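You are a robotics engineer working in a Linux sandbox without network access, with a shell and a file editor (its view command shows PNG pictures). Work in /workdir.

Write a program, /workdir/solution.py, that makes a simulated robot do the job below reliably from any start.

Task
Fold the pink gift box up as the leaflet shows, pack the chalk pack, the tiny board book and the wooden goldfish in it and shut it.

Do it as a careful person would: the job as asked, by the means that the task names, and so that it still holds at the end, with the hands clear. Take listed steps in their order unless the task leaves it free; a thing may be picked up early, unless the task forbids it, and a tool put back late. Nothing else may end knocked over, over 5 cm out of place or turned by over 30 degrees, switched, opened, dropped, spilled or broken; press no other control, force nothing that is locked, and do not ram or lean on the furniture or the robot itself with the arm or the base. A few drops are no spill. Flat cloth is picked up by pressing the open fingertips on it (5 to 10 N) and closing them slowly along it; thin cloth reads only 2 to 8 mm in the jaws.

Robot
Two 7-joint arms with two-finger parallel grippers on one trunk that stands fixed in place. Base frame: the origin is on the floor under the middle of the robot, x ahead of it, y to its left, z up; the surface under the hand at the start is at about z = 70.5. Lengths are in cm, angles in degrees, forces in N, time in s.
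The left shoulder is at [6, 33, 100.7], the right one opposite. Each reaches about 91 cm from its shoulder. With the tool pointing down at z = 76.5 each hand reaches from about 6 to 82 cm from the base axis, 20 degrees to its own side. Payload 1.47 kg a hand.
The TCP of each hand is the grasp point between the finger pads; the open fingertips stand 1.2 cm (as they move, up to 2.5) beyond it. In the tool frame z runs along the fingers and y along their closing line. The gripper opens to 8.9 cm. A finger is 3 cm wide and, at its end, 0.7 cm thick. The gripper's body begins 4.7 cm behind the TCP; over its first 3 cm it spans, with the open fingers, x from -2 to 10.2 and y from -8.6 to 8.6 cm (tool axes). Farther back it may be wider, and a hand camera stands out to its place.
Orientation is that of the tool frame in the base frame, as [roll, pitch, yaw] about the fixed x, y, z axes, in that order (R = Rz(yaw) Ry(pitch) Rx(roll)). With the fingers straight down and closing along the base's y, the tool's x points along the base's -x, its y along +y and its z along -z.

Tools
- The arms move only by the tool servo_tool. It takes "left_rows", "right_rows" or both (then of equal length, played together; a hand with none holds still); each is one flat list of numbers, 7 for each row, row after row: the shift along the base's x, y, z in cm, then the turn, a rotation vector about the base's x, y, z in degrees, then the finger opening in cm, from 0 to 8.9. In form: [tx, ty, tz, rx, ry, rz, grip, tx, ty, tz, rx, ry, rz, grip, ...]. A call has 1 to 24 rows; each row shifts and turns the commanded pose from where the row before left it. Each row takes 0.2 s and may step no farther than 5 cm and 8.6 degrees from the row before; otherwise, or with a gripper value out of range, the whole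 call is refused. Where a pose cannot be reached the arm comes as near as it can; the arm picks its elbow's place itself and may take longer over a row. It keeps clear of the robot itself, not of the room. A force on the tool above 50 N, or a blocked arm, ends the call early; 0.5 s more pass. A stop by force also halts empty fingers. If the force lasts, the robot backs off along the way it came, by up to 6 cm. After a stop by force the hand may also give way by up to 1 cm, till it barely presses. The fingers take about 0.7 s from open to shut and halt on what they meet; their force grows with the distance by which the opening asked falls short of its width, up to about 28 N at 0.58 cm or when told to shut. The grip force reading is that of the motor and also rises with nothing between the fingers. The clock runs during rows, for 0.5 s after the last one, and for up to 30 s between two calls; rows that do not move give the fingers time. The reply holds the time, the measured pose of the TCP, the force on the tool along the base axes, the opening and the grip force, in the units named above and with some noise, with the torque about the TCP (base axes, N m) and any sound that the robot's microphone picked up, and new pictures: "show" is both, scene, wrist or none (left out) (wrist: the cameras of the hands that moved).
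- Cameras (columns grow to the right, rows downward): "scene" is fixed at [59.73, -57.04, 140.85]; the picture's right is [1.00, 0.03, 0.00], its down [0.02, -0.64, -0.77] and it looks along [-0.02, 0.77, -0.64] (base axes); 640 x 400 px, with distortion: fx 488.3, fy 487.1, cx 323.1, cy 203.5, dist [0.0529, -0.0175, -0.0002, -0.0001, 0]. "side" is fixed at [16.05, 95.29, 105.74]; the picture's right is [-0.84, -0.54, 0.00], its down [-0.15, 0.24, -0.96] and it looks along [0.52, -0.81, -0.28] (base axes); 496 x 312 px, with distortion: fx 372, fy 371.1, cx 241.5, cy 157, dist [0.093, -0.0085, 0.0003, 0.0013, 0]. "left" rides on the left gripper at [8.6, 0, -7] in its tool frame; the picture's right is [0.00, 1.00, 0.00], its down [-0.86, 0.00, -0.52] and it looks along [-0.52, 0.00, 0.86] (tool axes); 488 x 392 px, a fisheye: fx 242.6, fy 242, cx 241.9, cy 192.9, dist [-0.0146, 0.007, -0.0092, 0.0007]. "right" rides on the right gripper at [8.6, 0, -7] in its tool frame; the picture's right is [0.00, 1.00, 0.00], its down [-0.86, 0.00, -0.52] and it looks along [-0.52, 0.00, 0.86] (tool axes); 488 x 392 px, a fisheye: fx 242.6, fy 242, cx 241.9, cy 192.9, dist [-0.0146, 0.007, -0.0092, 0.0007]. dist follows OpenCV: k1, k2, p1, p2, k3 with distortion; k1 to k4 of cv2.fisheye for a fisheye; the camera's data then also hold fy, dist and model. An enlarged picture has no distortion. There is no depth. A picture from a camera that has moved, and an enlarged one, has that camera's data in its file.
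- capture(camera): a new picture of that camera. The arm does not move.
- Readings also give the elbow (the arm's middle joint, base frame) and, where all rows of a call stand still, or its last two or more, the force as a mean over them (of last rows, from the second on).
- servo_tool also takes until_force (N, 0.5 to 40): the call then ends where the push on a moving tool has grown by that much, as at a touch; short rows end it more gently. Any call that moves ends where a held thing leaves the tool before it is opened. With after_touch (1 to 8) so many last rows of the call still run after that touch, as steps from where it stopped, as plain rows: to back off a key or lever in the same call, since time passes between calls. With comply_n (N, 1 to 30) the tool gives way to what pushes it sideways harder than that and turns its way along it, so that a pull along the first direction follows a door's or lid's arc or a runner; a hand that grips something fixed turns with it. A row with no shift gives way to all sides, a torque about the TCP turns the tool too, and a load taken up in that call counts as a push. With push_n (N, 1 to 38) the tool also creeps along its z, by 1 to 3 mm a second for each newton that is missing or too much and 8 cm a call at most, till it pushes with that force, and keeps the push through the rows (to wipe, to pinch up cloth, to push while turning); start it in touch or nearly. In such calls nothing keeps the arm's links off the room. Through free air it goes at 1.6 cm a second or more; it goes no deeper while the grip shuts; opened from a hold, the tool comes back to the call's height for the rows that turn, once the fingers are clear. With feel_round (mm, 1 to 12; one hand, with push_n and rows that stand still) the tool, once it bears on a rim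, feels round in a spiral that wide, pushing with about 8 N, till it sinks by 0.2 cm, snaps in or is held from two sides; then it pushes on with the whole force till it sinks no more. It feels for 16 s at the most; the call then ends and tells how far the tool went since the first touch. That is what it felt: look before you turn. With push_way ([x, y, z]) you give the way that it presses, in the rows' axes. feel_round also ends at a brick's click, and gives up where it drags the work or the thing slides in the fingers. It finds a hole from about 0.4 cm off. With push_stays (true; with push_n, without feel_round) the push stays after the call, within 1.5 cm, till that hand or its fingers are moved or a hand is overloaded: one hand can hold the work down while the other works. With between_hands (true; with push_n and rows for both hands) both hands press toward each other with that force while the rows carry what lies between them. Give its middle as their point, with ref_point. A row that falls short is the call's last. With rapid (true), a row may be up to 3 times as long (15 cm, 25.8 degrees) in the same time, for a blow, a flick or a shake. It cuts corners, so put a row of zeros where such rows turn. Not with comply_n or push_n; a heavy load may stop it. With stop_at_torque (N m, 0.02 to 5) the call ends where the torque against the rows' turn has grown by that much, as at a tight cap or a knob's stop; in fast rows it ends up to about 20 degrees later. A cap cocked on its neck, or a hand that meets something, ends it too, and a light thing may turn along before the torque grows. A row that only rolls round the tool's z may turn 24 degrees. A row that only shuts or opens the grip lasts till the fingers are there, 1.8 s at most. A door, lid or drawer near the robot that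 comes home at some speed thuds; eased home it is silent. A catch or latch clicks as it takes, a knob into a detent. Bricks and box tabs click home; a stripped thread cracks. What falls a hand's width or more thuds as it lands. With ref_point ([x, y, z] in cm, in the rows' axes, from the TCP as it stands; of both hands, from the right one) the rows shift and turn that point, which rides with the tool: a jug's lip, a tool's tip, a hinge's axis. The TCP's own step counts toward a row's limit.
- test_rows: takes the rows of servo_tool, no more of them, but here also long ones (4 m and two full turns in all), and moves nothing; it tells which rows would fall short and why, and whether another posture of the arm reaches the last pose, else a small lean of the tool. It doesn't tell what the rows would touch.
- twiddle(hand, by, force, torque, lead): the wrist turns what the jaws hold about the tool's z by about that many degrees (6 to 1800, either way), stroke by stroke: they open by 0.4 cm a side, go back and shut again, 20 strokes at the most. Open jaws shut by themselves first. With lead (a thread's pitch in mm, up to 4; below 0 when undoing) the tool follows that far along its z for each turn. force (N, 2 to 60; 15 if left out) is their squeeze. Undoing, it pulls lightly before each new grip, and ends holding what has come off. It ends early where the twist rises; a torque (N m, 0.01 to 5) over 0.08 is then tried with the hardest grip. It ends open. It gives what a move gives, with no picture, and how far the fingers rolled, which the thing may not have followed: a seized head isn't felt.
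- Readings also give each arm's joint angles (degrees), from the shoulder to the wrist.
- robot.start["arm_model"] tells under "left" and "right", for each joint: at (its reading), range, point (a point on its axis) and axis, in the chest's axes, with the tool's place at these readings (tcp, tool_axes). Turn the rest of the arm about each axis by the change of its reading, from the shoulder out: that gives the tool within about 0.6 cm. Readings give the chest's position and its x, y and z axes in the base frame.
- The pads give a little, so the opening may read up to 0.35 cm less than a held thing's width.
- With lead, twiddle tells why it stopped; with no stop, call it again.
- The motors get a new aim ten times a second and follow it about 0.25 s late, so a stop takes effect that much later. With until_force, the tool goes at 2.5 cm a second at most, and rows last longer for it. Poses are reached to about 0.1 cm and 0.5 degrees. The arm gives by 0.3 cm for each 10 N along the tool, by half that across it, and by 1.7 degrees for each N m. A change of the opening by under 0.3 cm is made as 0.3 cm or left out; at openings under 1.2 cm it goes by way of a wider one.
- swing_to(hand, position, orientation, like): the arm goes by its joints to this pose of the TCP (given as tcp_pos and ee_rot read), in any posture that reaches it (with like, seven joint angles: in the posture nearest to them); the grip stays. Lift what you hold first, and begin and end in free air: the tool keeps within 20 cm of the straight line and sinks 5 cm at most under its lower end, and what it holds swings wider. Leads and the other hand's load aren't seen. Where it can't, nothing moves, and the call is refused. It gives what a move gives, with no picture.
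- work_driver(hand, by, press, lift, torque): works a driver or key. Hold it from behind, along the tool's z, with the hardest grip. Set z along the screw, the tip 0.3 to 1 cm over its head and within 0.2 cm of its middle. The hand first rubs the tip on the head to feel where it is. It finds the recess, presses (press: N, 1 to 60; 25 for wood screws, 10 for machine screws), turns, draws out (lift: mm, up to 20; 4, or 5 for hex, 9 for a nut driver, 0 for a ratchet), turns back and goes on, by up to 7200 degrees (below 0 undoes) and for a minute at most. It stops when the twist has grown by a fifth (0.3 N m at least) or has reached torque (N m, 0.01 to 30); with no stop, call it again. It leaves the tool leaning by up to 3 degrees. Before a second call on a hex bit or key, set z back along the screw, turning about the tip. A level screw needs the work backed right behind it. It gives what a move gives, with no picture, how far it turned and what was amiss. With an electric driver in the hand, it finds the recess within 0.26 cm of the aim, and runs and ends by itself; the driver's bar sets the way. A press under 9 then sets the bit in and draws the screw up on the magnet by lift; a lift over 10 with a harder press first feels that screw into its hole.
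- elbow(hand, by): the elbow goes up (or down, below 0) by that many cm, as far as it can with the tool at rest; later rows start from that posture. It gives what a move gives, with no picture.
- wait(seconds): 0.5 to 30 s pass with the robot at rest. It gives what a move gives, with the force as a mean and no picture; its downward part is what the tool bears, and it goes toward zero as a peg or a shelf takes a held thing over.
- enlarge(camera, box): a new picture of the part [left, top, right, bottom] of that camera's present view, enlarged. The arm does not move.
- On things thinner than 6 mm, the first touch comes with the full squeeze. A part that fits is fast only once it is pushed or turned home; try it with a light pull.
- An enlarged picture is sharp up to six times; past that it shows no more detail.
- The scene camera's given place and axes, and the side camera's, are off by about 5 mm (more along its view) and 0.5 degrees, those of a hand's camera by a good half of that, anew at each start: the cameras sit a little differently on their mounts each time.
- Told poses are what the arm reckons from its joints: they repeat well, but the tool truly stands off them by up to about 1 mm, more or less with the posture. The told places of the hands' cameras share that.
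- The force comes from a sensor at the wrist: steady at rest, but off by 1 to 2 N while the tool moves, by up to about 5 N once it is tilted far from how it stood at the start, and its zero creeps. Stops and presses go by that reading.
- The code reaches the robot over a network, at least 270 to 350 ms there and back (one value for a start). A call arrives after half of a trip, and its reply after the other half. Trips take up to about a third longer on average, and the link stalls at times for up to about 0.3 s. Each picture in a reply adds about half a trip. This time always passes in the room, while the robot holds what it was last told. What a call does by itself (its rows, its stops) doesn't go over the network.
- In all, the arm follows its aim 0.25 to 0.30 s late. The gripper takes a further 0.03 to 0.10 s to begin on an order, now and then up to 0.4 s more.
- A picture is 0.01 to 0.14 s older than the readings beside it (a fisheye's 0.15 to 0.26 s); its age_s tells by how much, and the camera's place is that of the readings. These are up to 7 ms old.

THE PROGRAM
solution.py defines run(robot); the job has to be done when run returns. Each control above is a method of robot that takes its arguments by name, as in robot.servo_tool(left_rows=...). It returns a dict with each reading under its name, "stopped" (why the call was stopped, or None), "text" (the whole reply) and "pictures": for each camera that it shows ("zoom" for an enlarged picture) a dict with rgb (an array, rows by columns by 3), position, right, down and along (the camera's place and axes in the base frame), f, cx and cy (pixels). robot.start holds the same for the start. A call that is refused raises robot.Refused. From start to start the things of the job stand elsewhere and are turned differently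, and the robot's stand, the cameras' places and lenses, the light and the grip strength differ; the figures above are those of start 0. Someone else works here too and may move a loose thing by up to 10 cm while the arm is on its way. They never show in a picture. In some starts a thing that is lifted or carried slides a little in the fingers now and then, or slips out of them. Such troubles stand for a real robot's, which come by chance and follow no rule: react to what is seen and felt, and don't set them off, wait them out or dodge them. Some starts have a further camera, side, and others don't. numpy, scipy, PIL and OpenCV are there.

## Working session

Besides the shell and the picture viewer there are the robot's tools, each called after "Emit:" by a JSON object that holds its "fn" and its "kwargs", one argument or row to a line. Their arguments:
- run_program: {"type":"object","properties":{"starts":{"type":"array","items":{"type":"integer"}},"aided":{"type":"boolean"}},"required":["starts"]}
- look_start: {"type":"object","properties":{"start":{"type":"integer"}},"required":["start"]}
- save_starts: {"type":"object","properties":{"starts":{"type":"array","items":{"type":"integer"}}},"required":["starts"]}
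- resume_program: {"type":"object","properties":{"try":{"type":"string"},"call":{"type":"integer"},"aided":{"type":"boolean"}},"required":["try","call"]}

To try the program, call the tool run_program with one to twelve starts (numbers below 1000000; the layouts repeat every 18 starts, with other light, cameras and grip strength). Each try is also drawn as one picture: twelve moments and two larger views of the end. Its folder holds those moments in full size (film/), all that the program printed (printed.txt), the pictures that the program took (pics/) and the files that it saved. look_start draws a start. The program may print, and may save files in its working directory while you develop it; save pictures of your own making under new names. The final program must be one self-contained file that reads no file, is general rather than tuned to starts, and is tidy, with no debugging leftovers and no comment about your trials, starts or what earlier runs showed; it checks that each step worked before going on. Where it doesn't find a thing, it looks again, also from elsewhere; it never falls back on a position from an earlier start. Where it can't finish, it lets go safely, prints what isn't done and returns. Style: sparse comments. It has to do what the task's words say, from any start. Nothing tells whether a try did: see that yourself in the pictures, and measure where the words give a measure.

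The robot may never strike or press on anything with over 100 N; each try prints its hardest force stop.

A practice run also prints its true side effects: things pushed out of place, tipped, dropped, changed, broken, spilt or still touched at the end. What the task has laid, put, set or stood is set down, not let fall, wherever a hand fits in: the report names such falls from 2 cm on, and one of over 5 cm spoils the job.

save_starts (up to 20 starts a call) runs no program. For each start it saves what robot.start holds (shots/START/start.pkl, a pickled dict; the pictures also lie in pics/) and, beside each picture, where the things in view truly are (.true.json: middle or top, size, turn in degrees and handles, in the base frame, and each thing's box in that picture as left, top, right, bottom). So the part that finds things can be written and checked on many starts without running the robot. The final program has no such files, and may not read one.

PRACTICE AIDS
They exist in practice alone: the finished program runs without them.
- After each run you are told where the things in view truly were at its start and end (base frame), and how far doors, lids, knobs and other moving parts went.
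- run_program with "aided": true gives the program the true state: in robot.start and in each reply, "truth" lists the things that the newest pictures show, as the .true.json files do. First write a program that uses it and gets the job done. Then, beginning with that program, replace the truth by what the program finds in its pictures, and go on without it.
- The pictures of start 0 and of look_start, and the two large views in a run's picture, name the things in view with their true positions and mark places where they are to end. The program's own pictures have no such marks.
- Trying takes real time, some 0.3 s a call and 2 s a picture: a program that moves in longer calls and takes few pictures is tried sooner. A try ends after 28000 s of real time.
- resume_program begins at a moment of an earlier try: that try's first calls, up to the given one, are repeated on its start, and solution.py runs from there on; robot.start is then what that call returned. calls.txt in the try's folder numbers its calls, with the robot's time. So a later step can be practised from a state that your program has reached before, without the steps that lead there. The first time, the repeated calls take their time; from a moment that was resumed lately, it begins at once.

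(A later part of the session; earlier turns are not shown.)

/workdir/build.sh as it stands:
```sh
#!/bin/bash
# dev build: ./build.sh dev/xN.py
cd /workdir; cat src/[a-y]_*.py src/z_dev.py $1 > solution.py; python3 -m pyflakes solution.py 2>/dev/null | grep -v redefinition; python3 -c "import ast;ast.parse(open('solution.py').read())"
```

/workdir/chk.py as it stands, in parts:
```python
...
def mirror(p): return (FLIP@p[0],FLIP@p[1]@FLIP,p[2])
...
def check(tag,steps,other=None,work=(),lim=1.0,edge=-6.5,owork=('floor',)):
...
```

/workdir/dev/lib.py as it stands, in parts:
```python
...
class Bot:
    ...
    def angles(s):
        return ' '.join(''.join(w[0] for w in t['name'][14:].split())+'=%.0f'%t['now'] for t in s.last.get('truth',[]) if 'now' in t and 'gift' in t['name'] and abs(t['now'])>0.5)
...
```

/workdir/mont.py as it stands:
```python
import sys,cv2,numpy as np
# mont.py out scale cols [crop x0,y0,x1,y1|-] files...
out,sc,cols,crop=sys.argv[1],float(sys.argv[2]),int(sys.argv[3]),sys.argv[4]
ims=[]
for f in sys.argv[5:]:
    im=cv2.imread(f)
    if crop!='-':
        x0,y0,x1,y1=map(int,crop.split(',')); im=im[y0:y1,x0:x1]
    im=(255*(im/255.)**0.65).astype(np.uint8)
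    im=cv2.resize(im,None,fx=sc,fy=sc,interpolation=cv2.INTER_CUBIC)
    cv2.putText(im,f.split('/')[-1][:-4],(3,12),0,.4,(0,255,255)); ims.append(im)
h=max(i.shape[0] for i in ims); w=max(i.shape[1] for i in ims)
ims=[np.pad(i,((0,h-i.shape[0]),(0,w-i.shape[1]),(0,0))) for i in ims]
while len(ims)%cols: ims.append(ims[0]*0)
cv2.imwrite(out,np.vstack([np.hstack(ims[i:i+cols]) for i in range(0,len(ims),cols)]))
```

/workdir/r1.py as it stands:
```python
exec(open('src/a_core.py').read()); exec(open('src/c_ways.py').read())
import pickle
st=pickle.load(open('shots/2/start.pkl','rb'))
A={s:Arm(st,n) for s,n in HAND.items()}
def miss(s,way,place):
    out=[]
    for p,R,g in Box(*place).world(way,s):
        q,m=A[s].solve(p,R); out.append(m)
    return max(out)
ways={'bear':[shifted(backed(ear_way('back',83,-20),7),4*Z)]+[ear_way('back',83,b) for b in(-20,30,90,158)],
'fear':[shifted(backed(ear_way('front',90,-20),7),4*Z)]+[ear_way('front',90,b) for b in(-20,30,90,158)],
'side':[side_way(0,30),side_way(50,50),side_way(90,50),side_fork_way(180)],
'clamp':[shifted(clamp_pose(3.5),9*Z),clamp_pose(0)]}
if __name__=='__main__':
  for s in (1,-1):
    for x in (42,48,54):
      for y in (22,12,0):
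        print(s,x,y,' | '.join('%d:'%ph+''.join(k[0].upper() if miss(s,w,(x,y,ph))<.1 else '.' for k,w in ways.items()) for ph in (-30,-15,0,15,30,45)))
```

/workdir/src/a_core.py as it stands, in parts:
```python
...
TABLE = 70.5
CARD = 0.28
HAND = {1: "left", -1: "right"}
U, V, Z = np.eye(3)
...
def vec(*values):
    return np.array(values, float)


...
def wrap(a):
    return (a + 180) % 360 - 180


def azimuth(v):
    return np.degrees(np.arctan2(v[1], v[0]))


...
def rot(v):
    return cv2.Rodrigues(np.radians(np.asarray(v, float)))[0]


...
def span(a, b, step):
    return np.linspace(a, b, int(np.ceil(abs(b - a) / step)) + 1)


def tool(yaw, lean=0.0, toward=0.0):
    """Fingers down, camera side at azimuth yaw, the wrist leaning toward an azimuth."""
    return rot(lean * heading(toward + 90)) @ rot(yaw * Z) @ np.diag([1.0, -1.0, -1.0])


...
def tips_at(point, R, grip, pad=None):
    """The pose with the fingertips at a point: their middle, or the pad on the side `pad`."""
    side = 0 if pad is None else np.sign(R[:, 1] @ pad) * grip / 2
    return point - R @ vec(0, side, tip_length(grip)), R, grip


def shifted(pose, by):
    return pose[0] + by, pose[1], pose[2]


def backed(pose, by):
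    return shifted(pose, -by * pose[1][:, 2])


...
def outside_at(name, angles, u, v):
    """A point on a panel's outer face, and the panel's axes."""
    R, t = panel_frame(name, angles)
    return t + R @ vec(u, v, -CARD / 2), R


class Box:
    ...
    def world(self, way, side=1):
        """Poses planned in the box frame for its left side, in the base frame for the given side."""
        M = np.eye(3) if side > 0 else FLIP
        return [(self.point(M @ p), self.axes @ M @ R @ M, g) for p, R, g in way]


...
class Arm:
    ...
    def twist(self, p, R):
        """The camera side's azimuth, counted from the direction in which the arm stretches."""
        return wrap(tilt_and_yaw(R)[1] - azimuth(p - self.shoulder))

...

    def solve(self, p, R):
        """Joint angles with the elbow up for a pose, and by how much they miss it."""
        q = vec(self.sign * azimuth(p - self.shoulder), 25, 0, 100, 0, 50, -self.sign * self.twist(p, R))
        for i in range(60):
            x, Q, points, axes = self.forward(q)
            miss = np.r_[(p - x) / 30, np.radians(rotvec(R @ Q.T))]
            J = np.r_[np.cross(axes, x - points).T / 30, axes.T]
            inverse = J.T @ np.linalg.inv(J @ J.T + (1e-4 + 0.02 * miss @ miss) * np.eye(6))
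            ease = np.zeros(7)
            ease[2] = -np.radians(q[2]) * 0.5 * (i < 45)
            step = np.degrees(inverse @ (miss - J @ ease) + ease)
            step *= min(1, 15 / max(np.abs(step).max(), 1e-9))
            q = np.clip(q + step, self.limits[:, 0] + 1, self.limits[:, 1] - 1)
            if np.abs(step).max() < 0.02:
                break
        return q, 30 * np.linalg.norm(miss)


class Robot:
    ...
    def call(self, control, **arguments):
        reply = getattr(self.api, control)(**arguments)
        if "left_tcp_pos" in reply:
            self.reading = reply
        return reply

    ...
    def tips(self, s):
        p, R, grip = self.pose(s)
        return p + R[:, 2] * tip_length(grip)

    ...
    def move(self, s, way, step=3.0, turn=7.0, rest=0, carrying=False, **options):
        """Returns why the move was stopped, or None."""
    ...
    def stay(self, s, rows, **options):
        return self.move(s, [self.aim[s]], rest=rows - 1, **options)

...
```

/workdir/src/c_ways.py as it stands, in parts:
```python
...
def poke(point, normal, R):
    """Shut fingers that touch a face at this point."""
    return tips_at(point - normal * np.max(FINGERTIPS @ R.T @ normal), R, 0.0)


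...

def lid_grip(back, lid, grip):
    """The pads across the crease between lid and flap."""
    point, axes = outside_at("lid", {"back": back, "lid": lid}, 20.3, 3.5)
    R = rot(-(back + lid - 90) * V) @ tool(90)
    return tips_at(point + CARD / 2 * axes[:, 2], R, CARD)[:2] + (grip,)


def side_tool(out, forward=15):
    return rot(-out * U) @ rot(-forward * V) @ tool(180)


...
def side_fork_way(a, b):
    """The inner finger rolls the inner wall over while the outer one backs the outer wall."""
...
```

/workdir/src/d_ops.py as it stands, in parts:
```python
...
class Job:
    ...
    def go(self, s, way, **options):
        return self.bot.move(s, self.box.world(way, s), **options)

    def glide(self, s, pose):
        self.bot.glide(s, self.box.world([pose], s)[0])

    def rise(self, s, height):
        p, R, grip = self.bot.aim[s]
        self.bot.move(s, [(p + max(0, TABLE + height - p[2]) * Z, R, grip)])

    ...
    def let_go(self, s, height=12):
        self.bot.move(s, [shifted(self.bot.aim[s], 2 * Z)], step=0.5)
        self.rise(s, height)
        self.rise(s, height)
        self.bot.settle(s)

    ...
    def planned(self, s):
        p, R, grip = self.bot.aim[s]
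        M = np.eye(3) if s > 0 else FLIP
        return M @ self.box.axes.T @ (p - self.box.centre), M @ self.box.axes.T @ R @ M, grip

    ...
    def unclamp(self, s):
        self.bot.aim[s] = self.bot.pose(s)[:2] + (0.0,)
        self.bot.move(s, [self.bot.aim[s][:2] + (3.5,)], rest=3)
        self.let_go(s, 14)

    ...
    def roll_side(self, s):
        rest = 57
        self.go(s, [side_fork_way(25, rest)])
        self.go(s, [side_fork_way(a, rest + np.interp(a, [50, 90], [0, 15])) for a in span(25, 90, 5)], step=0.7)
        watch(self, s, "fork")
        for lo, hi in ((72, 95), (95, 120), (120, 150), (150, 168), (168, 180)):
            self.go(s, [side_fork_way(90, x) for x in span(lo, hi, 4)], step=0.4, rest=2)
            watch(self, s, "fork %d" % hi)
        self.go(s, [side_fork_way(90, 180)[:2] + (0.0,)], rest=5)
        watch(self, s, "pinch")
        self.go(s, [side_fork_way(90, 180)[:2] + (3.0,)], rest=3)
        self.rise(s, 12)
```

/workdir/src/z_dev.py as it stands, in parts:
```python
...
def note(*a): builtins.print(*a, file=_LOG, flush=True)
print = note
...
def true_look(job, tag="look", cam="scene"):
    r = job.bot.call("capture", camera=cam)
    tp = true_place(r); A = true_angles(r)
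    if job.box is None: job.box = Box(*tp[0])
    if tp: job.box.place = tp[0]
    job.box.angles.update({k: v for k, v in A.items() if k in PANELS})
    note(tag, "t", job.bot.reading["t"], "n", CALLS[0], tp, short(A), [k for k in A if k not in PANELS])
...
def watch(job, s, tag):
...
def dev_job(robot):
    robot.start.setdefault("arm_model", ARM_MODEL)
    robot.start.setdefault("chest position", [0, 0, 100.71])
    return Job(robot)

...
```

```bash
cd /workdir; python3 - <<'E'
s=open('src/c_ways.py').read()
s=s.replace('''def lid_grip(back, lid, grip):
    """The pads across the crease between lid and flap."""
    point, axes = outside_at("lid", {"back": back, "lid": lid}, 20.3, 3.5)
    R = rot(-(back + lid - 90) * V) @ tool(90)
    return tips_at(point + CARD / 2 * axes[:, 2], R, CARD)[:2] + (grip,)
''','''def lid_grip(back, lid, grip, u=20.3, v=3.5, out=0):
    """The pads on the lid from above; they lie across its crease with the flap."""
    point, axes = outside_at("lid", {"back": back, "lid": lid}, u, v)
    R = rot(-(back + lid - 90) * V) @ tool(90, out, 90)
    return tips_at(point + CARD / 2 * axes[:, 2], R, CARD)[:2] + (grip,)


def wing_way(back, lid, b):
    point, axes = outside_at("left wing", {"back": back, "lid": lid, "left wing": b}, 17.3, 11.4)
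    toward = np.interp(b, [0, 70, 160], [70, 110, 135])
    return poke(point, axes[:, 2], tool(toward + 180, 68, toward))


def flap_grip(back, lid, f, grip):
    point, axes = outside_at("flap", {"back": back, "lid": lid, "flap": f}, 23.0, 0)
    R = rot(-(back + lid + f - 90) * V) @ tool(90)
    return tips_at(point + CARD / 2 * axes[:, 2], R, CARD)[:2] + (grip,)
''')
open('src/c_ways.py','w').write(s)
E
cat > c3.py <<'E'
exec(open('chk.py').read()); exec(open('r1.py').read().split('ways=')[0].split('\n',1)[1])
B={'front':90,'back':88,'lid':0,**{h+' '+k:90 for h in('left','right') for k in('front ear','back ear','outer','top','inner')}}
for v,out in((0,25),(-1,20),(-2,30)):
  H=mirror(lid_grip(88,0,.28,20.3,v,out))
  check('wing %s %s'%(v,out),[(b,wing_way(88,0,b),{**B,'left wing':b}) for b in(-20,0,30,60,90,120,150,170)],H,['left wing'],owork=('lid','flap'),lim=1.5)
W={**B,'left wing':92,'right wing':92}
check('flap',[(f,flap_grip(88,0,f,.28),{**W,'flap':f}) for f in(0,30,60,90,105)],None,['flap'],lim=1.5)
for s in(1,-1):
  for pl in((44,22,-4),(48,22,-4),(48,12,0),(54,12,0),(48,2,0),(54,0,0),(42,0,0)):
    print(s,pl,'wing %.1f'%miss(s,[wing_way(88,0,b) for b in(-20,60,120,170)],pl),'hold %.1f'%miss(s,[lid_grip(88,0,.28,20.3,-1,20),backed(lid_grip(88,0,.28,20.3,-1,20),9)],pl),'flap',['%.1f'%miss(s,[flap_grip(88,0,f,.28)],pl) for f in(0,60,80,100)])
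E
python3 c3.py
```

```text
wing 0 25 | hands 3.4@170 | other body/flap 0.1@-20; other link/flap 0.1@-20; f-/lid 0.5@170; f+/lid 1.0@170
wing -1 20 | hands 2.6@170 | other body/flap 0.1@-20; other link/flap 0.1@-20; f-/lid 0.5@170; f+/lid 1.0@170
wing -2 30 | hands 2.3@170 | other body/flap 0.1@-20; other link/flap 0.1@-20; f-/lid 0.5@170; f+/lid 1.0@170; other f+/left wing 1.4@170
flap  | link/flap 0.4@60; f-/lid 1.1@105; f+/lid 1.3@105
1 (44, 22, -4) wing 0.0 hold 0.0 flap ['0.0', '0.0', '1.9', '0.1']
1 (48, 22, -4) wing 0.0 hold 0.0 flap ['0.0', '0.0', '0.0', '0.8']
1 (48, 12, 0) wing 0.0 hold 0.0 flap ['0.0', '28.1', '39.8', '36.8']
1 (54, 12, 0) wing 0.0 hold 0.0 flap ['0.0', '27.1', '0.0', '0.7']
1 (48, 2, 0) wing 0.0 hold 0.0 flap ['0.0', '25.4', '35.8', '22.6']
1 (54, 0, 0) wing 0.0 hold 0.0 flap ['0.0', '23.1', '32.0', '21.3']
1 (42, 0, 0) wing 0.0 hold 0.0 flap ['0.0', '25.9', '36.3', '37.9']
-1 (44, 22, -4) wing 0.0 hold 0.0 flap ['0.0', '13.8', '26.2', '29.5']
-1 (48, 22, -4) wing 0.0 hold 0.0 flap ['2.3', '12.2', '25.4', '27.8']
-1 (48, 12, 0) wing 0.0 hold 0.0 flap ['0.0', '20.8', '30.4', '25.6']
-1 (54, 12, 0) wing 0.0 hold 0.0 flap ['0.3', '18.6', '27.9', '18.3']
-1 (48, 2, 0) wing 0.0 hold 0.0 flap ['0.0', '24.3', '34.2', '23.1']
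-1 (54, 0, 0) wing 0.0 hold 0.0 flap ['0.0', '23.1', '32.0', '21.3']
-1 (42, 0, 0) wing 0.0 hold 0.0 flap ['0.0', '25.8', '36.3', '37.9']
```

View /workdir/v/a.png

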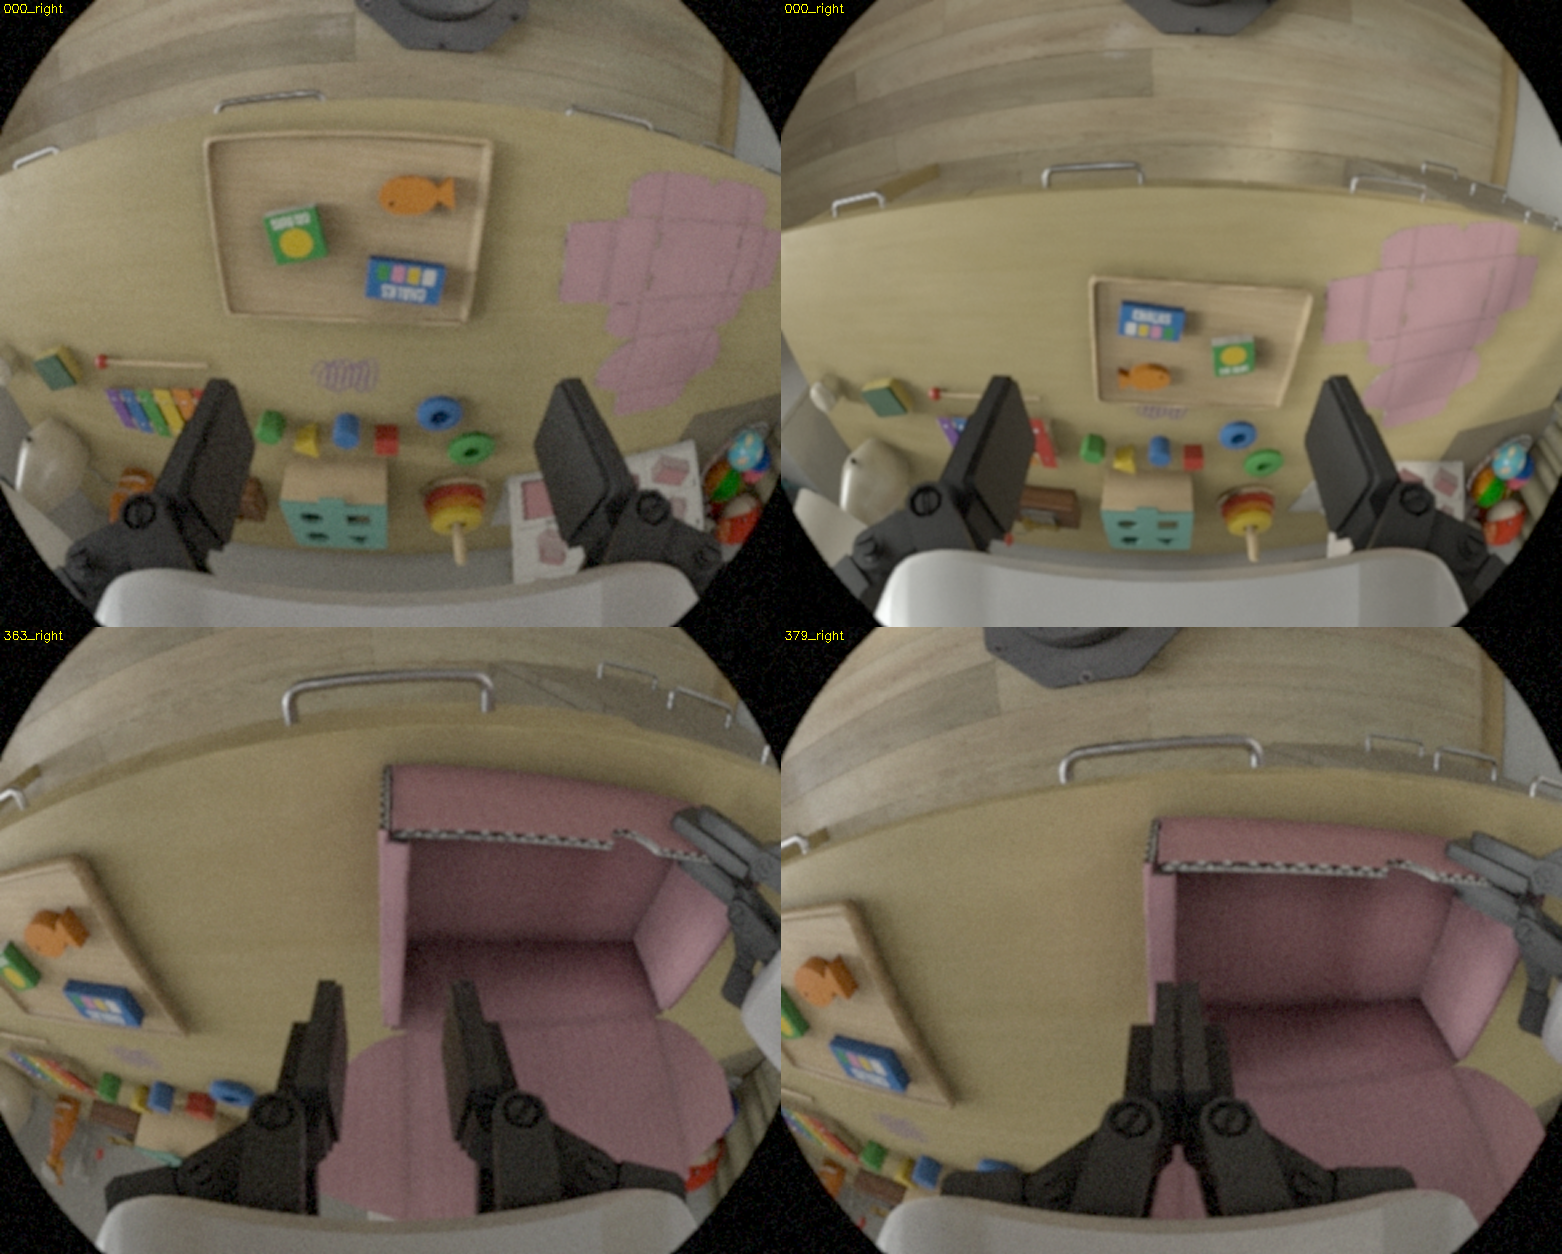

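```bash
cd /workdir; python3 - <<'E'
s=open('src/c_ways.py').read()
s=s.replace('''def flap_grip(back, lid, f, grip):
    point, axes = outside_at("flap", {"back": back, "lid": lid, "flap": f}, 23.0, 0)
    R = rot(-(back + lid + f - 90) * V) @ tool(90)
''','''def flap_grip(back, lid, f, grip, out=35):
    point, axes = outside_at("flap", {"back": back, "lid": lid, "flap": f}, 23.4, -1.5)
    R = rot(-(back + lid + f - 90) * V) @ tool(90, out, 90)
''')
open('src/c_ways.py','w').write(s)
s=open('src/a_core.py').read()
s=s.replace('''    def solve(self, p, R):
        """Joint angles with the elbow up for a pose, and by how much they miss it."""
        q = vec(self.sign * azimuth(p - self.shoulder), 25, 0, 100, 0, 50, -self.sign * self.twist(p, R))
''','''    def solve(self, p, R, q=None):
        """Joint angles with the elbow up for a pose, and by how much they miss it."""
        if q is None:
            q = vec(self.sign * azimuth(p - self.shoulder), 25, 0, 100, 0, 50, -self.sign * self.twist(p, R))
''')
open('src/a_core.py','w').write(s)
E
cat > c3.py <<'E'
exec(open('chk.py').read()); exec(open('r1.py').read().split('ways=')[0].split('\n',1)[1])
B={'front':90,'back':88,'lid':0,**{h+' '+k:90 for h in('left','right') for k in('front ear','back ear','outer','top','inner')}}
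for u,v,out in((20.5,0,10),(20.5,-1,0),(20.5,-3,15),(20.5,-4,30)):
  H=mirror(lid_grip(88,0,.28,u,-v,out))
  check('wing %s %s'%(v,out),[(b,wing_way(88,0,b),{**B,'left wing':b}) for b in(-20,0,30,60,90,120,150,170)],H,['left wing'],owork=('lid','flap'),lim=1.)
W={**B,'left wing':92,'right wing':92}
def path(s,way,pl):
    q=None;o=[]
    for p,R,g in Box(*pl).world(way,s):
        q,m=A[s].solve(p,R,q); o.append(m)
    return '%.1f %s'%(max(o),q.round().astype(int))
for out in (25,45):
 check('flap',[(f,flap_grip(88,0,f,.28,out),{**W,'flap':f}) for f in(0,30,60,90,105)],None,['flap'],lim=1.5)
 for s in(1,-1):
  for pl in((44,22,-4),(48,22,-4),(48,12,0),(54,12,0),(48,2,0),(42,0,0)):
    print(out,s,pl,'flap',path(s,[flap_grip(88,0,f,.28,out) for f in range(0,101,10)],pl))
E
python3 c3.py
```

```text
wing 0 10 | hands 3.2@170 | other link/flap 0.1@-20; other body/flap 0.4@-20; f-/lid 0.5@170
wing -1 0 | hands 3.8@170 | other link/flap 0.1@-20; f-/lid 0.5@170; other body/flap 0.9@-20
wing -3 15 | hands 5.8@170 | other link/flap 0.1@-20; other body/flap 0.5@-20; f-/lid 0.5@170
wing -4 30 | hands 7.1@170 | other link/flap 0.1@-20; f-/lid 0.5@170; other body/flap 0.9@-20
flap  | link/flap 0.1@30; f-/lid 0.9@105; f+/lid 1.1@105
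25 1 (44, 22, -4) flap 0.0 [ -5  23   0 167 145 105 -99]
25 1 (48, 22, -4) flap 0.0 [ -3  24   0 160 148 101 -96]
25 1 (48, 12, 0) flap 4.7 [ 11  25  13 158 174  99 -99]
25 1 (54, 12, 0) flap 1.6 [ 17  28   4 147 174  92 -95]
25 1 (48, 2, 0) flap 14.4 [  -7   40   42  148  174   97 -119]
25 1 (42, 0, 0) flap 1.5 [ 79  64 -23 135  43 -94 113]
25 -1 (44, 22, -4) flap 0.0 [ 71  75   0  78  50 -80  66]
25 -1 (48, 22, -4) flap 0.1 [ 67  78   0  72  47 -76  65]
25 -1 (48, 12, 0) flap 0.0 [ 58  66   0 104  33 -89  81]
25 -1 (54, 12, 0) flap 0.0 [ 52  69   0  95  27 -83  80]
25 -1 (48, 2, 0) flap 2.1 [ 58  62 -10 123  29 -94  97]
25 -1 (42, 0, 0) flap 1.5 [ 79  64 -23 135  43 -94 113]
flap  | link/flap 0.1@60; body/flap 0.2@60; f-/lid 0.5@105; f+/lid 0.8@105; body/left wing 0.8@105
45 1 (44, 22, -4) flap 0.0 [-19  24   0 155 112  95 -94]
45 1 (48, 22, -4) flap 0.0 [-16  26   0 149 115  93 -91]
45 1 (48, 12, 0) flap 0.0 [  6  25   0 152 141  93 -94]
45 1 (54, 12, 0) flap 0.0 [  6  29   0 141 141  88 -89]
45 1 (48, 2, 0) flap 0.0 [ 26  27   0 147 161  89 -94]
45 1 (42, 0, 0) flap 0.0 [ 36  24   0 155 170  94 -95]
45 -1 (44, 22, -4) flap 14.9 [  15   53   44  119  174   80 -130]
45 -1 (48, 22, -4) flap 12.4 [  19   52   38  113  174   74 -125]
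45 -1 (48, 12, 0) flap 3.3 [  34   34   10  130  174   79 -101]
45 -1 (54, 12, 0) flap 0.2 [ 39  38   1 120 174  74 -94]
45 -1 (48, 2, 0) flap 0.0 [ 33  28   0 143 168  87 -94]
45 -1 (42, 0, 0) flap 0.0 [ 36  24   0 155 171  94 -95]
```

```bash
cd /workdir; python3 - <<'E'
s=open('src/d_ops.py').read()
s=s.replace('''        self.go(s, [side_fork_way(90, 180)[:2] + (0.0,)], rest=5)
        watch(self, s, "pinch")
        self.go(s, [side_fork_way(90, 180)[:2] + (3.0,)], rest=3)
        self.rise(s, 12)
''','''        self.go(s, [side_fork_way(90, 180)[:2] + (3.0,)], rest=3)
        self.rise(s, 10)

    def seat_side(self, s):
        """Presses the top of the side wall until its tabs are down in their slots."""
        pose = tips_at(vec(-0.5, 8.15, 6.25), side_tool(0, 0), 0.0)
        self.glide(s, shifted(pose, 4 * Z))
        self.go(s, [shifted(pose, 4 * Z), shifted(pose, 0.5 * Z)], rest=3)
        for force in (5, 19):
            self.bot.stay(s, 10, push_n=force, push_way=[0, 0, -1])
            watch(self, s, "seat %.2f" % (self.bot.tips(s)[2] - TABLE))
        self.let_go(s, 12)
''')
s+='''
    def take(self, s, toy, place, depth):
        """Grips a toy on the tray by its width, the fingertips `depth` under its top."""
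        bot, (length, width, height) = self.bot, TOYS[toy]
        options = []
        for turn in range(0, 360, 90 if length == width else 180):
            pose = tips_at(vec(*place[:2], TRAY + height - depth), tool(place[2] + turn, 10, place[2] + turn), width)
            options.append((bot.arms[s].solve(*pose[:2])[1] * 300 + abs(bot.arms[s].twist(*pose[:2]) - 90 * -s), pose))
        pose = min(options, key=lambda o: o[0])[1]
        wide = pose[:2] + (width + 2.6,)
        bot.glide(s, shifted(wide, 8 * Z))
        bot.move(s, [shifted(wide, 3 * Z)])
        bot.move(s, [wide], step=1)
        bot.move(s, [pose[:2] + (g,) for g in span(width + 2.6, width - 0.5, 0.5)], rest=3)
        watch(self, s, "took " + toy)
        bot.move(s, [shifted(bot.aim[s], 1.5 * Z)], step=0.5, carrying=True)
        self.rise(s, 11)

    def stow(self, s, toy, v, depth, clear=0.0):
        bot, (_, width, height) = self.bot, TOYS[toy]
        pose = tips_at(vec(0.9, s * v, CARD + height - depth + clear), tool(180, 10, 180), width)[:2] + bot.aim[s][2:]
        over = shifted(pose, (11 - pose[0][2]) * Z)
        self.glide(s, shifted(over, (22 - s * v) * V * -s))
        self.go(s, [over], carrying=True)
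        self.go(s, [shifted(pose, 0.8 * Z)], step=1.5, carrying=True)
        self.go(s, [shifted(pose, -0.1 * Z)], step=0.2, until_force=3)
        watch(self, s, "set " + toy)
        bot.move(s, [bot.aim[s][:2] + (width + 0.6,)], rest=3)
        bot.move(s, [shifted(bot.aim[s], 2 * Z)], step=0.7)
        self.rise(s, 11)

    def spread(self, s, v):
        """Opens the fingers between the two toys in the box, to make room for the third."""
        def at(grip, height=1.2):
            return tips_at(vec(0.9, s * v, height), tool(180, 10, 180), grip)
        self.go(s, [at(0.0, 9)], rest=4)
        self.go(s, [at(0.0, 2.6)])
        self.go(s, [at(0.0)], step=0.3, until_force=3)
        self.go(s, [at(g) for g in span(1.3, 4.6, 0.33)], rest=3)
        watch(self, s, "spread")
        self.go(s, [at(4.0), at(4.0, 9)], step=1.5)

    def pinch_lid(self, s, v):
        back, lid = self.box.angles["back"], self.box.angles["lid"]
        self.rise(s, 27)
        self.glide(s, backed(lid_grip(back, lid, 7.0, 20.5, v), 9))
        self.go(s, [lid_grip(back, lid, 7.0, 20.5, v)], step=1.5)
        self.go(s, [lid_grip(back, lid, g, 20.5, v) for g in span(7.0, 1.4, 0.7)] + [lid_grip(back, lid, 0.0, 20.5, v)], rest=4)
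        watch(self, s, "lid grip")

    def fold_wing(self, s, top):
        back, lid = self.box.angles["back"], self.box.angles["lid"]
        first = wing_way(back, lid, -25)
        self.glide(s, shifted(backed(first, 8), 3 * Z))
        self.go(s, [backed(first, 6), first], step=1.5)
        for lo, hi in ((-25, 40), (40, 90), (90, 130), (130, top)):
            self.go(s, [wing_way(back, lid, b) for b in span(lo, hi, 8)], step=0.7, rest=2)
            watch(self, s, "wing %d" % hi)
        self.bot.call("wait", seconds=10)
        self.go(s, [wing_way(back, lid, b) for b in span(top, 70, 8)], step=0.7)
        self.go(s, [backed(wing_way(back, lid, 70), 8)], step=1.5)
'''
open('src/d_ops.py','w').write(s)
s=open('src/a_core.py').read()
s=s.replace('CARD = 0.28\n','TRAY = 71.1\nCARD = 0.28\nTOYS = {"chalk pack": (7.5, 4.2, 1.6), "wooden goldfish": (6.7, 3.6, 1.6), "tiny board book": (5.2, 5.2, 1.7)}\n')
open('src/a_core.py','w').write(s)
s=open('src/z_dev.py').read()
s+='''
def true_toy(job, toy, cams=("scene", "right", "left")):
    for cam in cams:
        for t in job.bot.call("capture", camera=cam)["truth"]:
            if t["name"] == toy: return vec(*t["centre"][:2], t["yaw"]), t
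def toys_in_box(job, cam):
    for t in job.bot.call("capture", camera=cam)["truth"]:
        if t["name"] in TOYS: note("   ", t["name"], (vec(*t["centre"]) - job.box.centre) @ job.box.axes, wrap(t["yaw"] - job.box.place[2]).round(), t["tilt"])
'''
open('src/z_dev.py','w').write(s)
E
cat > dev/x7.py <<'E'
@guarded
def run(robot):
    job = dev_job(robot); bot = job.bot
    true_look(job)
    job.go(-1, [tips_at(vec(-2, 24, 14), tool(180), 0)])
    job.unclamp(1); true_look(job)
    job.seat_side(1); true_look(job, "SEATED")
    job.glide(1, tips_at(vec(-2, 26, 22), tool(180), 0))
    for toy, v in (("chalk pack", 2.9), ("wooden goldfish", -3.2)):
        job.take(-1, toy, true_toy(job, toy)[0], 1.0)
        job.stow(-1, toy, v, 1.0); true_look(job, "STOWED"); toys_in_box(job, "right")
        if v > 0: job.go(-1, [tips_at(vec(0, 22, 9), tool(180, 10, 180), 5)])
    job.spread(-1, -0.3); toys_in_box(job, "right")
    job.go(-1, [tips_at(vec(0, 22, 9), tool(180, 10, 180), 5)])
    toy = "tiny board book"
    job.take(-1, toy, true_toy(job, toy)[0], 0.7)
    job.stow(-1, toy, -0.3, 0.7, 0.9); true_look(job, "STOWED"); toys_in_box(job, "right")
    job.go(-1, [tips_at(vec(0, 22, 9), tool(180, 10, 180), 5)]); true_look(job, "PACKED")
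E
./build.sh dev/x7.py
```

```text
(no output)
```

Emit:
{"fn": "resume_program", "kwargs": {
  "try": "042_start2",
  "call": 326,
  "aided": true
}}

```text
start 2: the program ran to its end; ended at 852 s after 85 calls; force stops 0; side effects: none; picture: runs/043_start2/film.png
truly, at the start (base frame, cm): pink gift box middle [50.4, 26.2, 70.6], turned -85.0 degrees; chalk pack middle [53.6, -12.2, 71.9], turned -98.0 degrees; pink gift box inside top [50.8, 26.3, 70.8], turned -85.0 degrees; tiny board book middle [48.6, -22.7, 71.9], turned -81.0 degrees; wooden goldfish middle [44.8, -11.4, 71.9], turned -85.0 degrees; pink gift box right outer wall middle [51.3, 14.5, 70.6], turned to -0.0 degrees (shut 90.0, open 0.0); pink gift box front wall middle [42.1, 25.6, 70.6], turned to 0.0 degrees (shut 90.0, open 0.0); pink gift box right front ear middle [43.1, 14.7, 70.6], turned to -0.0 degrees (shut 90.0, open 0.0); pink gift box right wall top middle [51.6, 11.3, 70.6], turned to 0.0 degrees (shut 90.0, open 0.0); pink gift box back wall middle [58.7, 26.9, 70.6], turned to -0.0 degrees (shut 90.0, open 0.0); pink gift box right back ear middle [59.4, 16.0, 70.6], turned to 0.0 degrees (shut 90.0, open 0.0); pink gift box right inner wall middle [51.8, 8.1, 70.6], turned to 0.0 degrees (shut 90.0, open 0.0); wooden play tray middle [48.8, -18.2, 71.2], turned -93.0 degrees; pink gift box left outer wall middle [49.4, 37.9, 70.6], turned to -0.0 degrees (shut 90.0, open 0.0); pink gift box left front ear middle [41.4, 36.4, 70.6], turned to -0.0 degrees (shut 90.0, open 0.0); pink gift box left back ear middle [57.6, 37.7, 70.6], turned to 0.0 degrees (shut 90.0, open 0.0)
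truly, at the end (base frame, cm): pink gift box middle [43.9, 22.8, 70.6], turned -94.0 degrees; chalk pack middle [45.1, 27.6, 71.6], turned -6.0 degrees; pink gift box inside top [44.3, 22.8, 70.8], turned -94.0 degrees; tiny board book middle [44.6, 22.2, 71.6], turned -4.0 degrees; wooden goldfish middle [44.3, 17.5, 71.6], turned -12.0 degrees; pink gift box right lid wing middle [48.8, 12.6, 81.8], turned to 0.0 degrees (shut 90.0, open 0.0); pink gift box right wall top middle [43.2, 14.3, 76.5], turned to 90.4 degrees (shut 90.0, open 0.0); pink gift box right outer wall middle [43.2, 14.0, 73.6], turned to 89.5 degrees (shut 90.0, open 0.0); pink gift box right inner wall middle [43.2, 14.7, 73.6], turned to 88.9 degrees (shut 90.0, open 0.0); pink gift box right back ear middle [46.3, 14.1, 73.4], turned to 89.5 degrees (shut 90.0, open 0.0); pink gift box left lid wing middle [50.3, 32.1, 81.8], turned to 0.0 degrees (shut 90.0, open 0.0); pink gift box lid middle [49.5, 22.4, 81.7], turned to -1.6 degrees (shut 90.0, open 0.0); wooden play tray middle [48.8, -18.2, 71.2], turned -93.0 degrees; pink gift box front wall middle [38.5, 23.2, 73.5], turned to 89.6 degrees (shut 90.0, open 0.0); pink gift box tuck flap middle [49.8, 22.3, 89.5], turned to -0.3 degrees (shut 90.0, open 0.0); pink gift box back wall middle [49.3, 22.4, 73.6], turned to 89.3 degrees (shut 90.0, open 0.0)
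truly, parts that move: pink gift box right outer wall turns from 90 (shut) to 0 (open) degrees: -0 at the start, -0 to 90.5 on the way, 89.5 at the end; pink gift box front wall turns from 90 (shut) to 0 (open) degrees: 0 at the start, 0 to 89.7 on the way, 89.6 at the end; pink gift box right front ear turns from 90 (shut) to 0 (open) degrees: -0 at the start, -0 to 90.1 on the way, 89.5 at the end; pink gift box right wall top turns from 90 (shut) to 0 (open) degrees: 0 at the start, 0 to 91.5 on the way, 90.4 at the end; pink gift box back wall turns from 90 (shut) to 0 (open) degrees: -0 at the start, -0 to 89.3 on the way, 89.3 at the end; pink gift box right back ear turns from 90 (shut) to 0 (open) degrees: 0 at the start, 0 to 90.1 on the way, 89.5 at the end; pink gift box right inner wall turns from 90 (shut) to 0 (open) degrees: 0 at the start, 0 to 102.1 on the way, 88.9 at the end; pink gift box left outer wall turns from 90 (shut) to 0 (open) degrees: -0 at the start, -0 to 89.6 on the way, 89.5 at the end
```

```bash
cd /workdir; ./lg
```

```text
== runs/043_start2
look t 710.7 n 1 (array([43.8 , 22.6 , -4.44]), 0, 70.7) front=90 lbe=90 li=101 lo=90 lt=78 lid=-2 rbe=89 ri=89 ro=90 rt=90 []
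look t 720.6 n 8 (array([43.8 , 22.6 , -4.35]), 0, 70.6) back=88 front=90 lbe=90 li=101 lo=90 lt=78 lid=-2 rt=90 []
   ! 11 ['heard: click, click']
  seat 6.14  err [ 0.   -0.14 -0.61] [-0.  0. -0.] F [-0.8 -0.3  3.2] w 0.00 | back=89 front=90 lbe=90 li=99 lo=90 lt=80 lid=-2 rt=90 | d [0. 0. 0.] tilt 0 n 12
  seat 5.90  err [ 0.05 -0.17 -0.85] [-0.  0. -0.] F [-6.3 -1.8 17.4] w 0.00 | back=89 front=90 lbe=90 li=86 lo=90 lt=95 lid=-2 ri=89 rt=90 | d [0. 0. 0.] tilt 0 n 14
SEATED t 740.5 n 19 (array([43.8 , 22.6 , -4.56]), 0, 70.7) back=89 front=90 lbe=90 li=86 lo=90 lt=95 lid=-2 rt=90 []
  took chalk pack err [ 0.05 -0.08 -0.05] [0. 0. 0.] F [-0.  -0.4 -0.4] w 4.21 | lo=90 lt=95 rbe=90 | d [0.  0.  0.1] tilt 0 n 26
  set chalk pack err [-0.05  0.04  0.05] [0. 0. 0.] F [-0.2 -1.1  1.3] w 4.21 | back=89 front=90 lbe=90 li=86 lo=90 lt=94 lid=-2 rbe=90 ri=89 ro=90 rt=90 | d [0.  0.  0.2] tilt 0 n 33
STOWED t 771.4 n 37 (array([43.8 , 22.6 , -4.53]), 0, 70.6) back=89 front=90 lbe=90 li=86 lo=90 lt=94 lid=-2 ri=89 rt=90 []
    chalk pack [0.78 2.87 1.1 ] 1.0 0
    tiny board book [  8.37 -44.78   1.4 ] -76.0 0
    wooden goldfish [  3.68 -33.81   1.4 ] -80.0 0
  took wooden goldfish err [-0.03  0.07 -0.04] [-0. -0.  0.] F [ 0.  -0.5 -0.2] w 3.61 | lo=90 lt=94 rbe=90 rfe=90 ri=89 ro=90 rt=90 | d [0.  0.  0.4] tilt 0 n 45
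  set wooden goldfish err [-0.1   0.15  0.05] [-0. -0. -0.] F [ 0.3 -0.7  1. ] w 3.61 | back=89 front=90 li=86 lt=94 lid=-2 rbe=90 rfe=90 ri=89 ro=90 rt=90 | d [0.  0.  0.3] tilt 0 n 52
STOWED t 802.3 n 56 (array([43.8 , 22.6 , -4.35]), 0, 70.6) back=89 front=90 lt=94 lid=-2 rbe=90 rfe=90 ri=89 ro=90 rt=90 []
    chalk pack [0.78 2.87 1.1 ] 0.0 0
    tiny board book [  8.22 -44.81   1.4 ] -77.0 0
    wooden goldfish [ 0.84 -3.15  1.1 ] 0.0 0
  spread     err [-0.11  0.12  0.01] [-0. -0.  0.] F [ 0.1 -0.4 -0.3] w 4.65 | back=89 front=90 lbe=90 li=86 lo=90 lt=94 lid=-2 rbe=90 ri=89 ro=90 rt=90 | d [0.1 0.2 0.1] tilt 0 n 62
    chalk pack [0.92 5.08 1.1 ] -2.0 0
    tiny board book [  8.22 -44.81   1.4 ] -77.0 0
    wooden goldfish [ 0.89 -5.05  1.1 ] -8.0 0
  took tiny board book err [-0.09 -0.   -0.06] [-0.  0.  0.] F [ 0.  -0.5 -0.2] w 5.20 | lbe=90 li=86 lo=90 lt=94 | d [0.1 0.2 0.4] tilt 0 n 71
  set tiny board book err [-0.13 -0.08 -0.09] [ 0. -0.  0.] F [-0.  -0.7 -1. ] w 5.20 | back=89 front=90 lbe=90 li=86 lo=90 lt=94 lid=-2 rbe=90 ri=89 ro=90 rt=90 | d [0.1 0.2 0.1] tilt 0 n 78
STOWED t 848.0 n 82 (array([43.9 , 22.8 , -4.36]), 0, 70.6) back=89 front=90 lt=94 lid=-2 rbe=90 ri=89 ro=90 rt=90 []
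    chalk pack [0.83 4.88 1.1 ] -2.0 0
    tiny board book [ 0.74 -0.54  1.1 ] 0.0 0
    wooden goldfish [ 0.8  -5.25  1.1 ] -8.0 0
PACKED t 851.8 n 85 (array([43.9 , 22.8 , -4.36]), 0, 70.6) back=89 front=90 lid=-2 rbe=90 ri=89 ro=90 rt=90 []
```

```bash
cd /workdir; cat >> src/d_ops.py <<'E'

    def unpinch(self, s):
        pose = self.planned(s)[:2] + (5.0,)
        self.go(s, [pose], rest=3)
        self.go(s, [backed(pose, 9)], step=1.5)
E
cat > dev/x8.py <<'E'
@guarded
def run(robot):
    job = dev_job(robot); bot = job.bot
    true_look(job); job.box.angles.update(back=89, lid=-2)
    job.pinch_lid(-1, 0)
    job.fold_wing(1, 162); true_look(job, "LWING", "left")
    job.unpinch(-1); job.glide(-1, tips_at(vec(0, 24, 24), tool(180), 0))
    job.pinch_lid(1, 0)
    job.fold_wing(-1, 170); true_look(job, "RWING", "right")
    job.unpinch(1); true_look(job, "WINGS", "right")
E
./build.sh dev/x8.py
```

```text
(no output)
```

Emit:
{"fn": "resume_program", "kwargs": {
  "try": "043_start2",
  "call": 411,
  "aided": true
}}

```text
start 2: the program ran to its end; ended at 1000 s after 50 calls; force stops 0; side effects: none; picture: runs/044_start2/film.png
truly, at the start (base frame, cm): pink gift box middle [50.4, 26.2, 70.6], turned -85.0 degrees; chalk pack middle [53.6, -12.2, 71.9], turned -98.0 degrees; pink gift box inside top [50.8, 26.3, 70.8], turned -85.0 degrees; tiny board book middle [48.6, -22.7, 71.9], turned -81.0 degrees; wooden goldfish middle [44.8, -11.4, 71.9], turned -85.0 degrees; pink gift box right outer wall middle [51.3, 14.5, 70.6], turned to -0.0 degrees (shut 90.0, open 0.0); pink gift box front wall middle [42.1, 25.6, 70.6], turned to 0.0 degrees (shut 90.0, open 0.0); pink gift box right front ear middle [43.1, 14.7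, 70.6], turned to -0.0 degrees (shut 90.0, open 0.0); pink gift box right wall top middle [51.6, 11.3, 70.6], turned to 0.0 degrees (shut 90.0, open 0.0); pink gift box back wall middle [58.7, 26.9, 70.6], turned to -0.0 degrees (shut 90.0, open 0.0); pink gift box right back ear middle [59.4, 16.0, 70.6], turned to 0.0 degrees (shut 90.0, open 0.0); pink gift box right inner wall middle [51.8, 8.1, 70.6], turned to 0.0 degrees (shut 90.0, open 0.0); wooden play tray middle [48.8, -18.2, 71.2], turned -93.0 degrees; pink gift box left outer wall middle [49.4, 37.9, 70.6], turned to -0.0 degrees (shut 90.0, open 0.0); pink gift box left front ear middle [41.4, 36.4, 70.6], turned to -0.0 degrees (shut 90.0, open 0.0); pink gift box left back ear middle [57.6, 37.7, 70.6], turned to 0.0 degrees (shut 90.0, open 0.0)
truly, at the end (base frame, cm): pink gift box middle [38.5, 27.4, 76.0], turned -102.0 degrees; chalk pack middle [44.2, 29.2, 72.7], turned 168.0 degrees; pink gift box inside top [38.7, 27.4, 75.7], turned -102.0 degrees; tiny board book middle [48.6, -22.7, 71.9], turned -81.0 degrees; wooden goldfish middle [41.8, 21.9, 72.3], turned 127.0 degrees; pink gift box right front ear middle [39.5, 18.5, 79.1], turned to 89.5 degrees (shut 90.0, open 0.0); pink gift box right wall top middle [42.4, 17.9, 76.1], turned to 94.0 degrees (shut 90.0, open 0.0); pink gift box right outer wall middle [39.5, 18.2, 76.1], turned to 89.5 degrees (shut 90.0, open 0.0); pink gift box right lid wing middle [46.4, 15.7, 73.7], turned to -1.4 degrees (shut 90.0, open 0.0); pink gift box right inner wall middle [39.7, 18.9, 76.1], turned to 85.3 degrees (shut 90.0, open 0.0); pink gift box front wall middle [41.3, 26.8, 81.5], turned to 89.7 degrees (shut 90.0, open 0.0); pink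 gift box tuck flap middle [54.6, 24.0, 78.2], turned to 1.1 degrees (shut 90.0, open 0.0); pink gift box lid middle [48.4, 25.3, 73.7], turned to 35.1 degrees (shut 90.0, open 0.0); pink gift box left lid wing middle [48.8, 32.9, 75.4], turned to 95.1 degrees (shut 90.0, open 0.0); pink gift box left wall top middle [45.9, 34.6, 76.1], turned to 93.6 degrees (shut 90.0, open 0.0); pink gift box left inner wall middle [43.0, 34.8, 76.1], turned to 85.7 degrees (shut 90.0, open 0.0)
truly, parts that move: pink gift box right outer wall turns from 90 (shut) to 0 (open) degrees: -0 at the start, -0 to 89.6 on the way, 89.5 at the end; pink gift box front wall turns from 90 (shut) to 0 (open) degrees: 0 at the start, 0 to 89.7 on the way, 89.7 at the end; pink gift box right front ear turns from 90 (shut) to 0 (open) degrees: -0 at the start, -0 to 89.5 on the way, 89.5 at the end; pink gift box right wall top turns from 90 (shut) to 0 (open) degrees: 0 at the start, 0 to 95.1 on the way, 94 at the end; pink gift box back wall turns from 90 (shut) to 0 (open) degrees: -0 at the start, -0 to 90.4 on the way, 89.8 at the end; pink gift box right back ear turns from 90 (shut) to 0 (open) degrees: 0 at the start, 0 to 89.5 on the way, 89.5 at the end; pink gift box right inner wall turns from 90 (shut) to 0 (open) degrees: 0 at the start, 0 to 89 on the way, 85.3 at the end; pink gift box left outer wall turns from 90 (shut) to 0 (open) degrees: -0 at the start, -0 to 89.6 on the way, 89.5 at the end
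```

```bash
cd /workdir; ./lg
```

```text
== runs/044_start2
look t 849.9 n 1 (array([43.8 , 22.6 , -4.56]), 0, 70.6) back=89 front=90 lt=94 lid=-2 ri=89 ro=90 rt=90 []
   ! 4 ['right hand out of reach, approached as far as the arm can: row 15 (row 15: the arm is stretched; short by 0.6 cm and 5.0 degrees)']
  lid grip   err [-0.07 -0.04 -0.04] [-0.  0.  0.] F [-0.1 -0.6 -0.6] w 0.28 | back=89 lbe=90 li=86 lt=94 lid=-2 ri=89 ro=90 rt=90 | d [0.  0.  0.6] tilt 0 n 7
  wing 40    err [0.02 0.17 0.29] [0. 0. 0.] F [2.5 1.1 0.1] w 0.00 | back=90 lbe=90 li=86 lo=90 lt=94 lw=32 lid=-3 rbe=90 rt=90 | d [-0.1  0.   0.9] tilt 0 n 13
  wing 90    err [0.01 0.2  0.28] [-0.  0.  0.] F [0.9 1.6 0. ] w 0.00 | back=90 front=90 lbe=90 li=86 lo=90 lt=94 lw=84 lid=-3 rt=90 | d [0.  0.  0.5] tilt 0 n 15
  wing 130   err [-0.09  0.2   0.27] [ 0.  0. -0.] F [-0.3  1.2  0.2] w 0.00 | back=90 front=90 lbe=90 li=86 lo=90 lt=94 lw=126 lid=-2 rt=90 | d [0.1 0.  0.5] tilt 0 n 17
  wing 162   err [-0.03  0.15  0.29] [-0.  0. -0.] F [-0.8  0.9  0.2] w 0.00 | back=90 front=90 lbe=90 li=86 lo=90 lt=94 lw=159 lid=-2 rt=90 | d [ 0.1  0.  -0.1] tilt 0 n 19
LWING t 912.3 n 23 (array([43.9 , 22.7 , -4.61]), 0, 70.7) back=90 lbe=90 li=86 lo=90 lt=94 lw=95 lid=-2 ri=89 rt=90 []
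   ! 25 ['right hand out of reach, approached as far as the arm can: row 2 (row 2: the arm is stretched; short by 1.5 cm and 0.0 degrees)']
  lid grip   err [0.04 0.3  0.39] [ 0. -0.  0.] F [ 0.2 -1.6  3.8] w 2.71 | flap=7 front=90 lbe=90 li=86 lo=90 lt=94 lw=95 lid=74 rfe=90 ri=85 rt=95 | d [ 0.6 -3.7 -1.7] tilt 67 n 33
  wing 40    err [ 0.11 -0.11  0.06] [-0. -0.  0.] F [-0.2 -1.  -1.5] w 0.00 | flap=4 front=90 li=86 lt=94 lw=95 lid=70 rfe=90 ri=85 ro=90 rt=95 rw=-10 | d [ -2.3  -1.8 -13.5] tilt 71 n 37
  wing 90    err [ 0.12 -0.13  0.1 ] [0. 0. 0.] F [ 0.  -1.1 -1.4] w 0.00 | flap=1 front=90 li=86 lt=94 lw=95 lid=43 rfe=90 ri=85 ro=90 rt=95 rw=-2 | d [ -7.2   2.5 -19.6] tilt 64 n 39
  wing 130   err [ 0.11 -0.07  0.03] [-0.  0. -0.] F [ 0.6 -1.  -0.5] w 0.00 | back=90 flap=1 front=90 lt=94 lw=95 lid=42 rfe=90 ri=85 ro=90 rt=95 rw=-1 | d [ -7.8   4.8 -13.6] tilt 64 n 41
  wing 170   err [ 0.14 -0.08  0.04] [ 0.  0. -0.] F [ 0.1 -0.5 -1.1] w 0.00 | back=90 flap=1 front=90 lt=94 lw=95 lid=42 rfe=90 ri=85 ro=90 rt=95 rw=-1 | d [-7.6  5.2 -6.9] tilt 67 n 43
RWING t 995.6 n 47 (array([ 36.6 ,  27.8 , -11.74]), 69, 75.6) back=90 flap=1 front=90 lt=94 lw=95 lid=42 rfe=90 ri=85 ro=90 rt=94 rw=-1 []
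WINGS t 999.9 n 50 (array([ 38.5 ,  27.4 , -48.97]), 90, 76.0) flap=1 front=90 li=86 lt=94 lw=95 lid=35 rfe=90 ri=85 ro=90 rt=94 rw=-1 []
```

```bash
cd /workdir; sed -n 432,446p runs/044_start2/calls.txt; ls runs/044_start2/film; python3 mont.py v/a.png 1.0 3 120,0,560,330 runs/044_start2/film/0[2-7]*
```

```text
432 910.2 s servo_tool
433 912.3 s servo_tool
434 912.6 s capture
435 914.7 s servo_tool
436 916.0 s servo_tool
437 922.2 s servo_tool
438 926.4 s servo_tool
439 928.0 s servo_tool
440 934.2 s servo_tool
441 937.7 s servo_tool
442 939.7 s servo_tool
443 959.0 s servo_tool
444 959.3 s capture
445 964.1 s servo_tool
446 966.4 s servo_tool
00_710s.png
01_788s.png
02_830s.png
03_850s.png
04_869s.png
05_890s.png
06_893s.png
07_959s.png
08_959s.png
09_973s.png
10_976s.png
11_1000s.png
```

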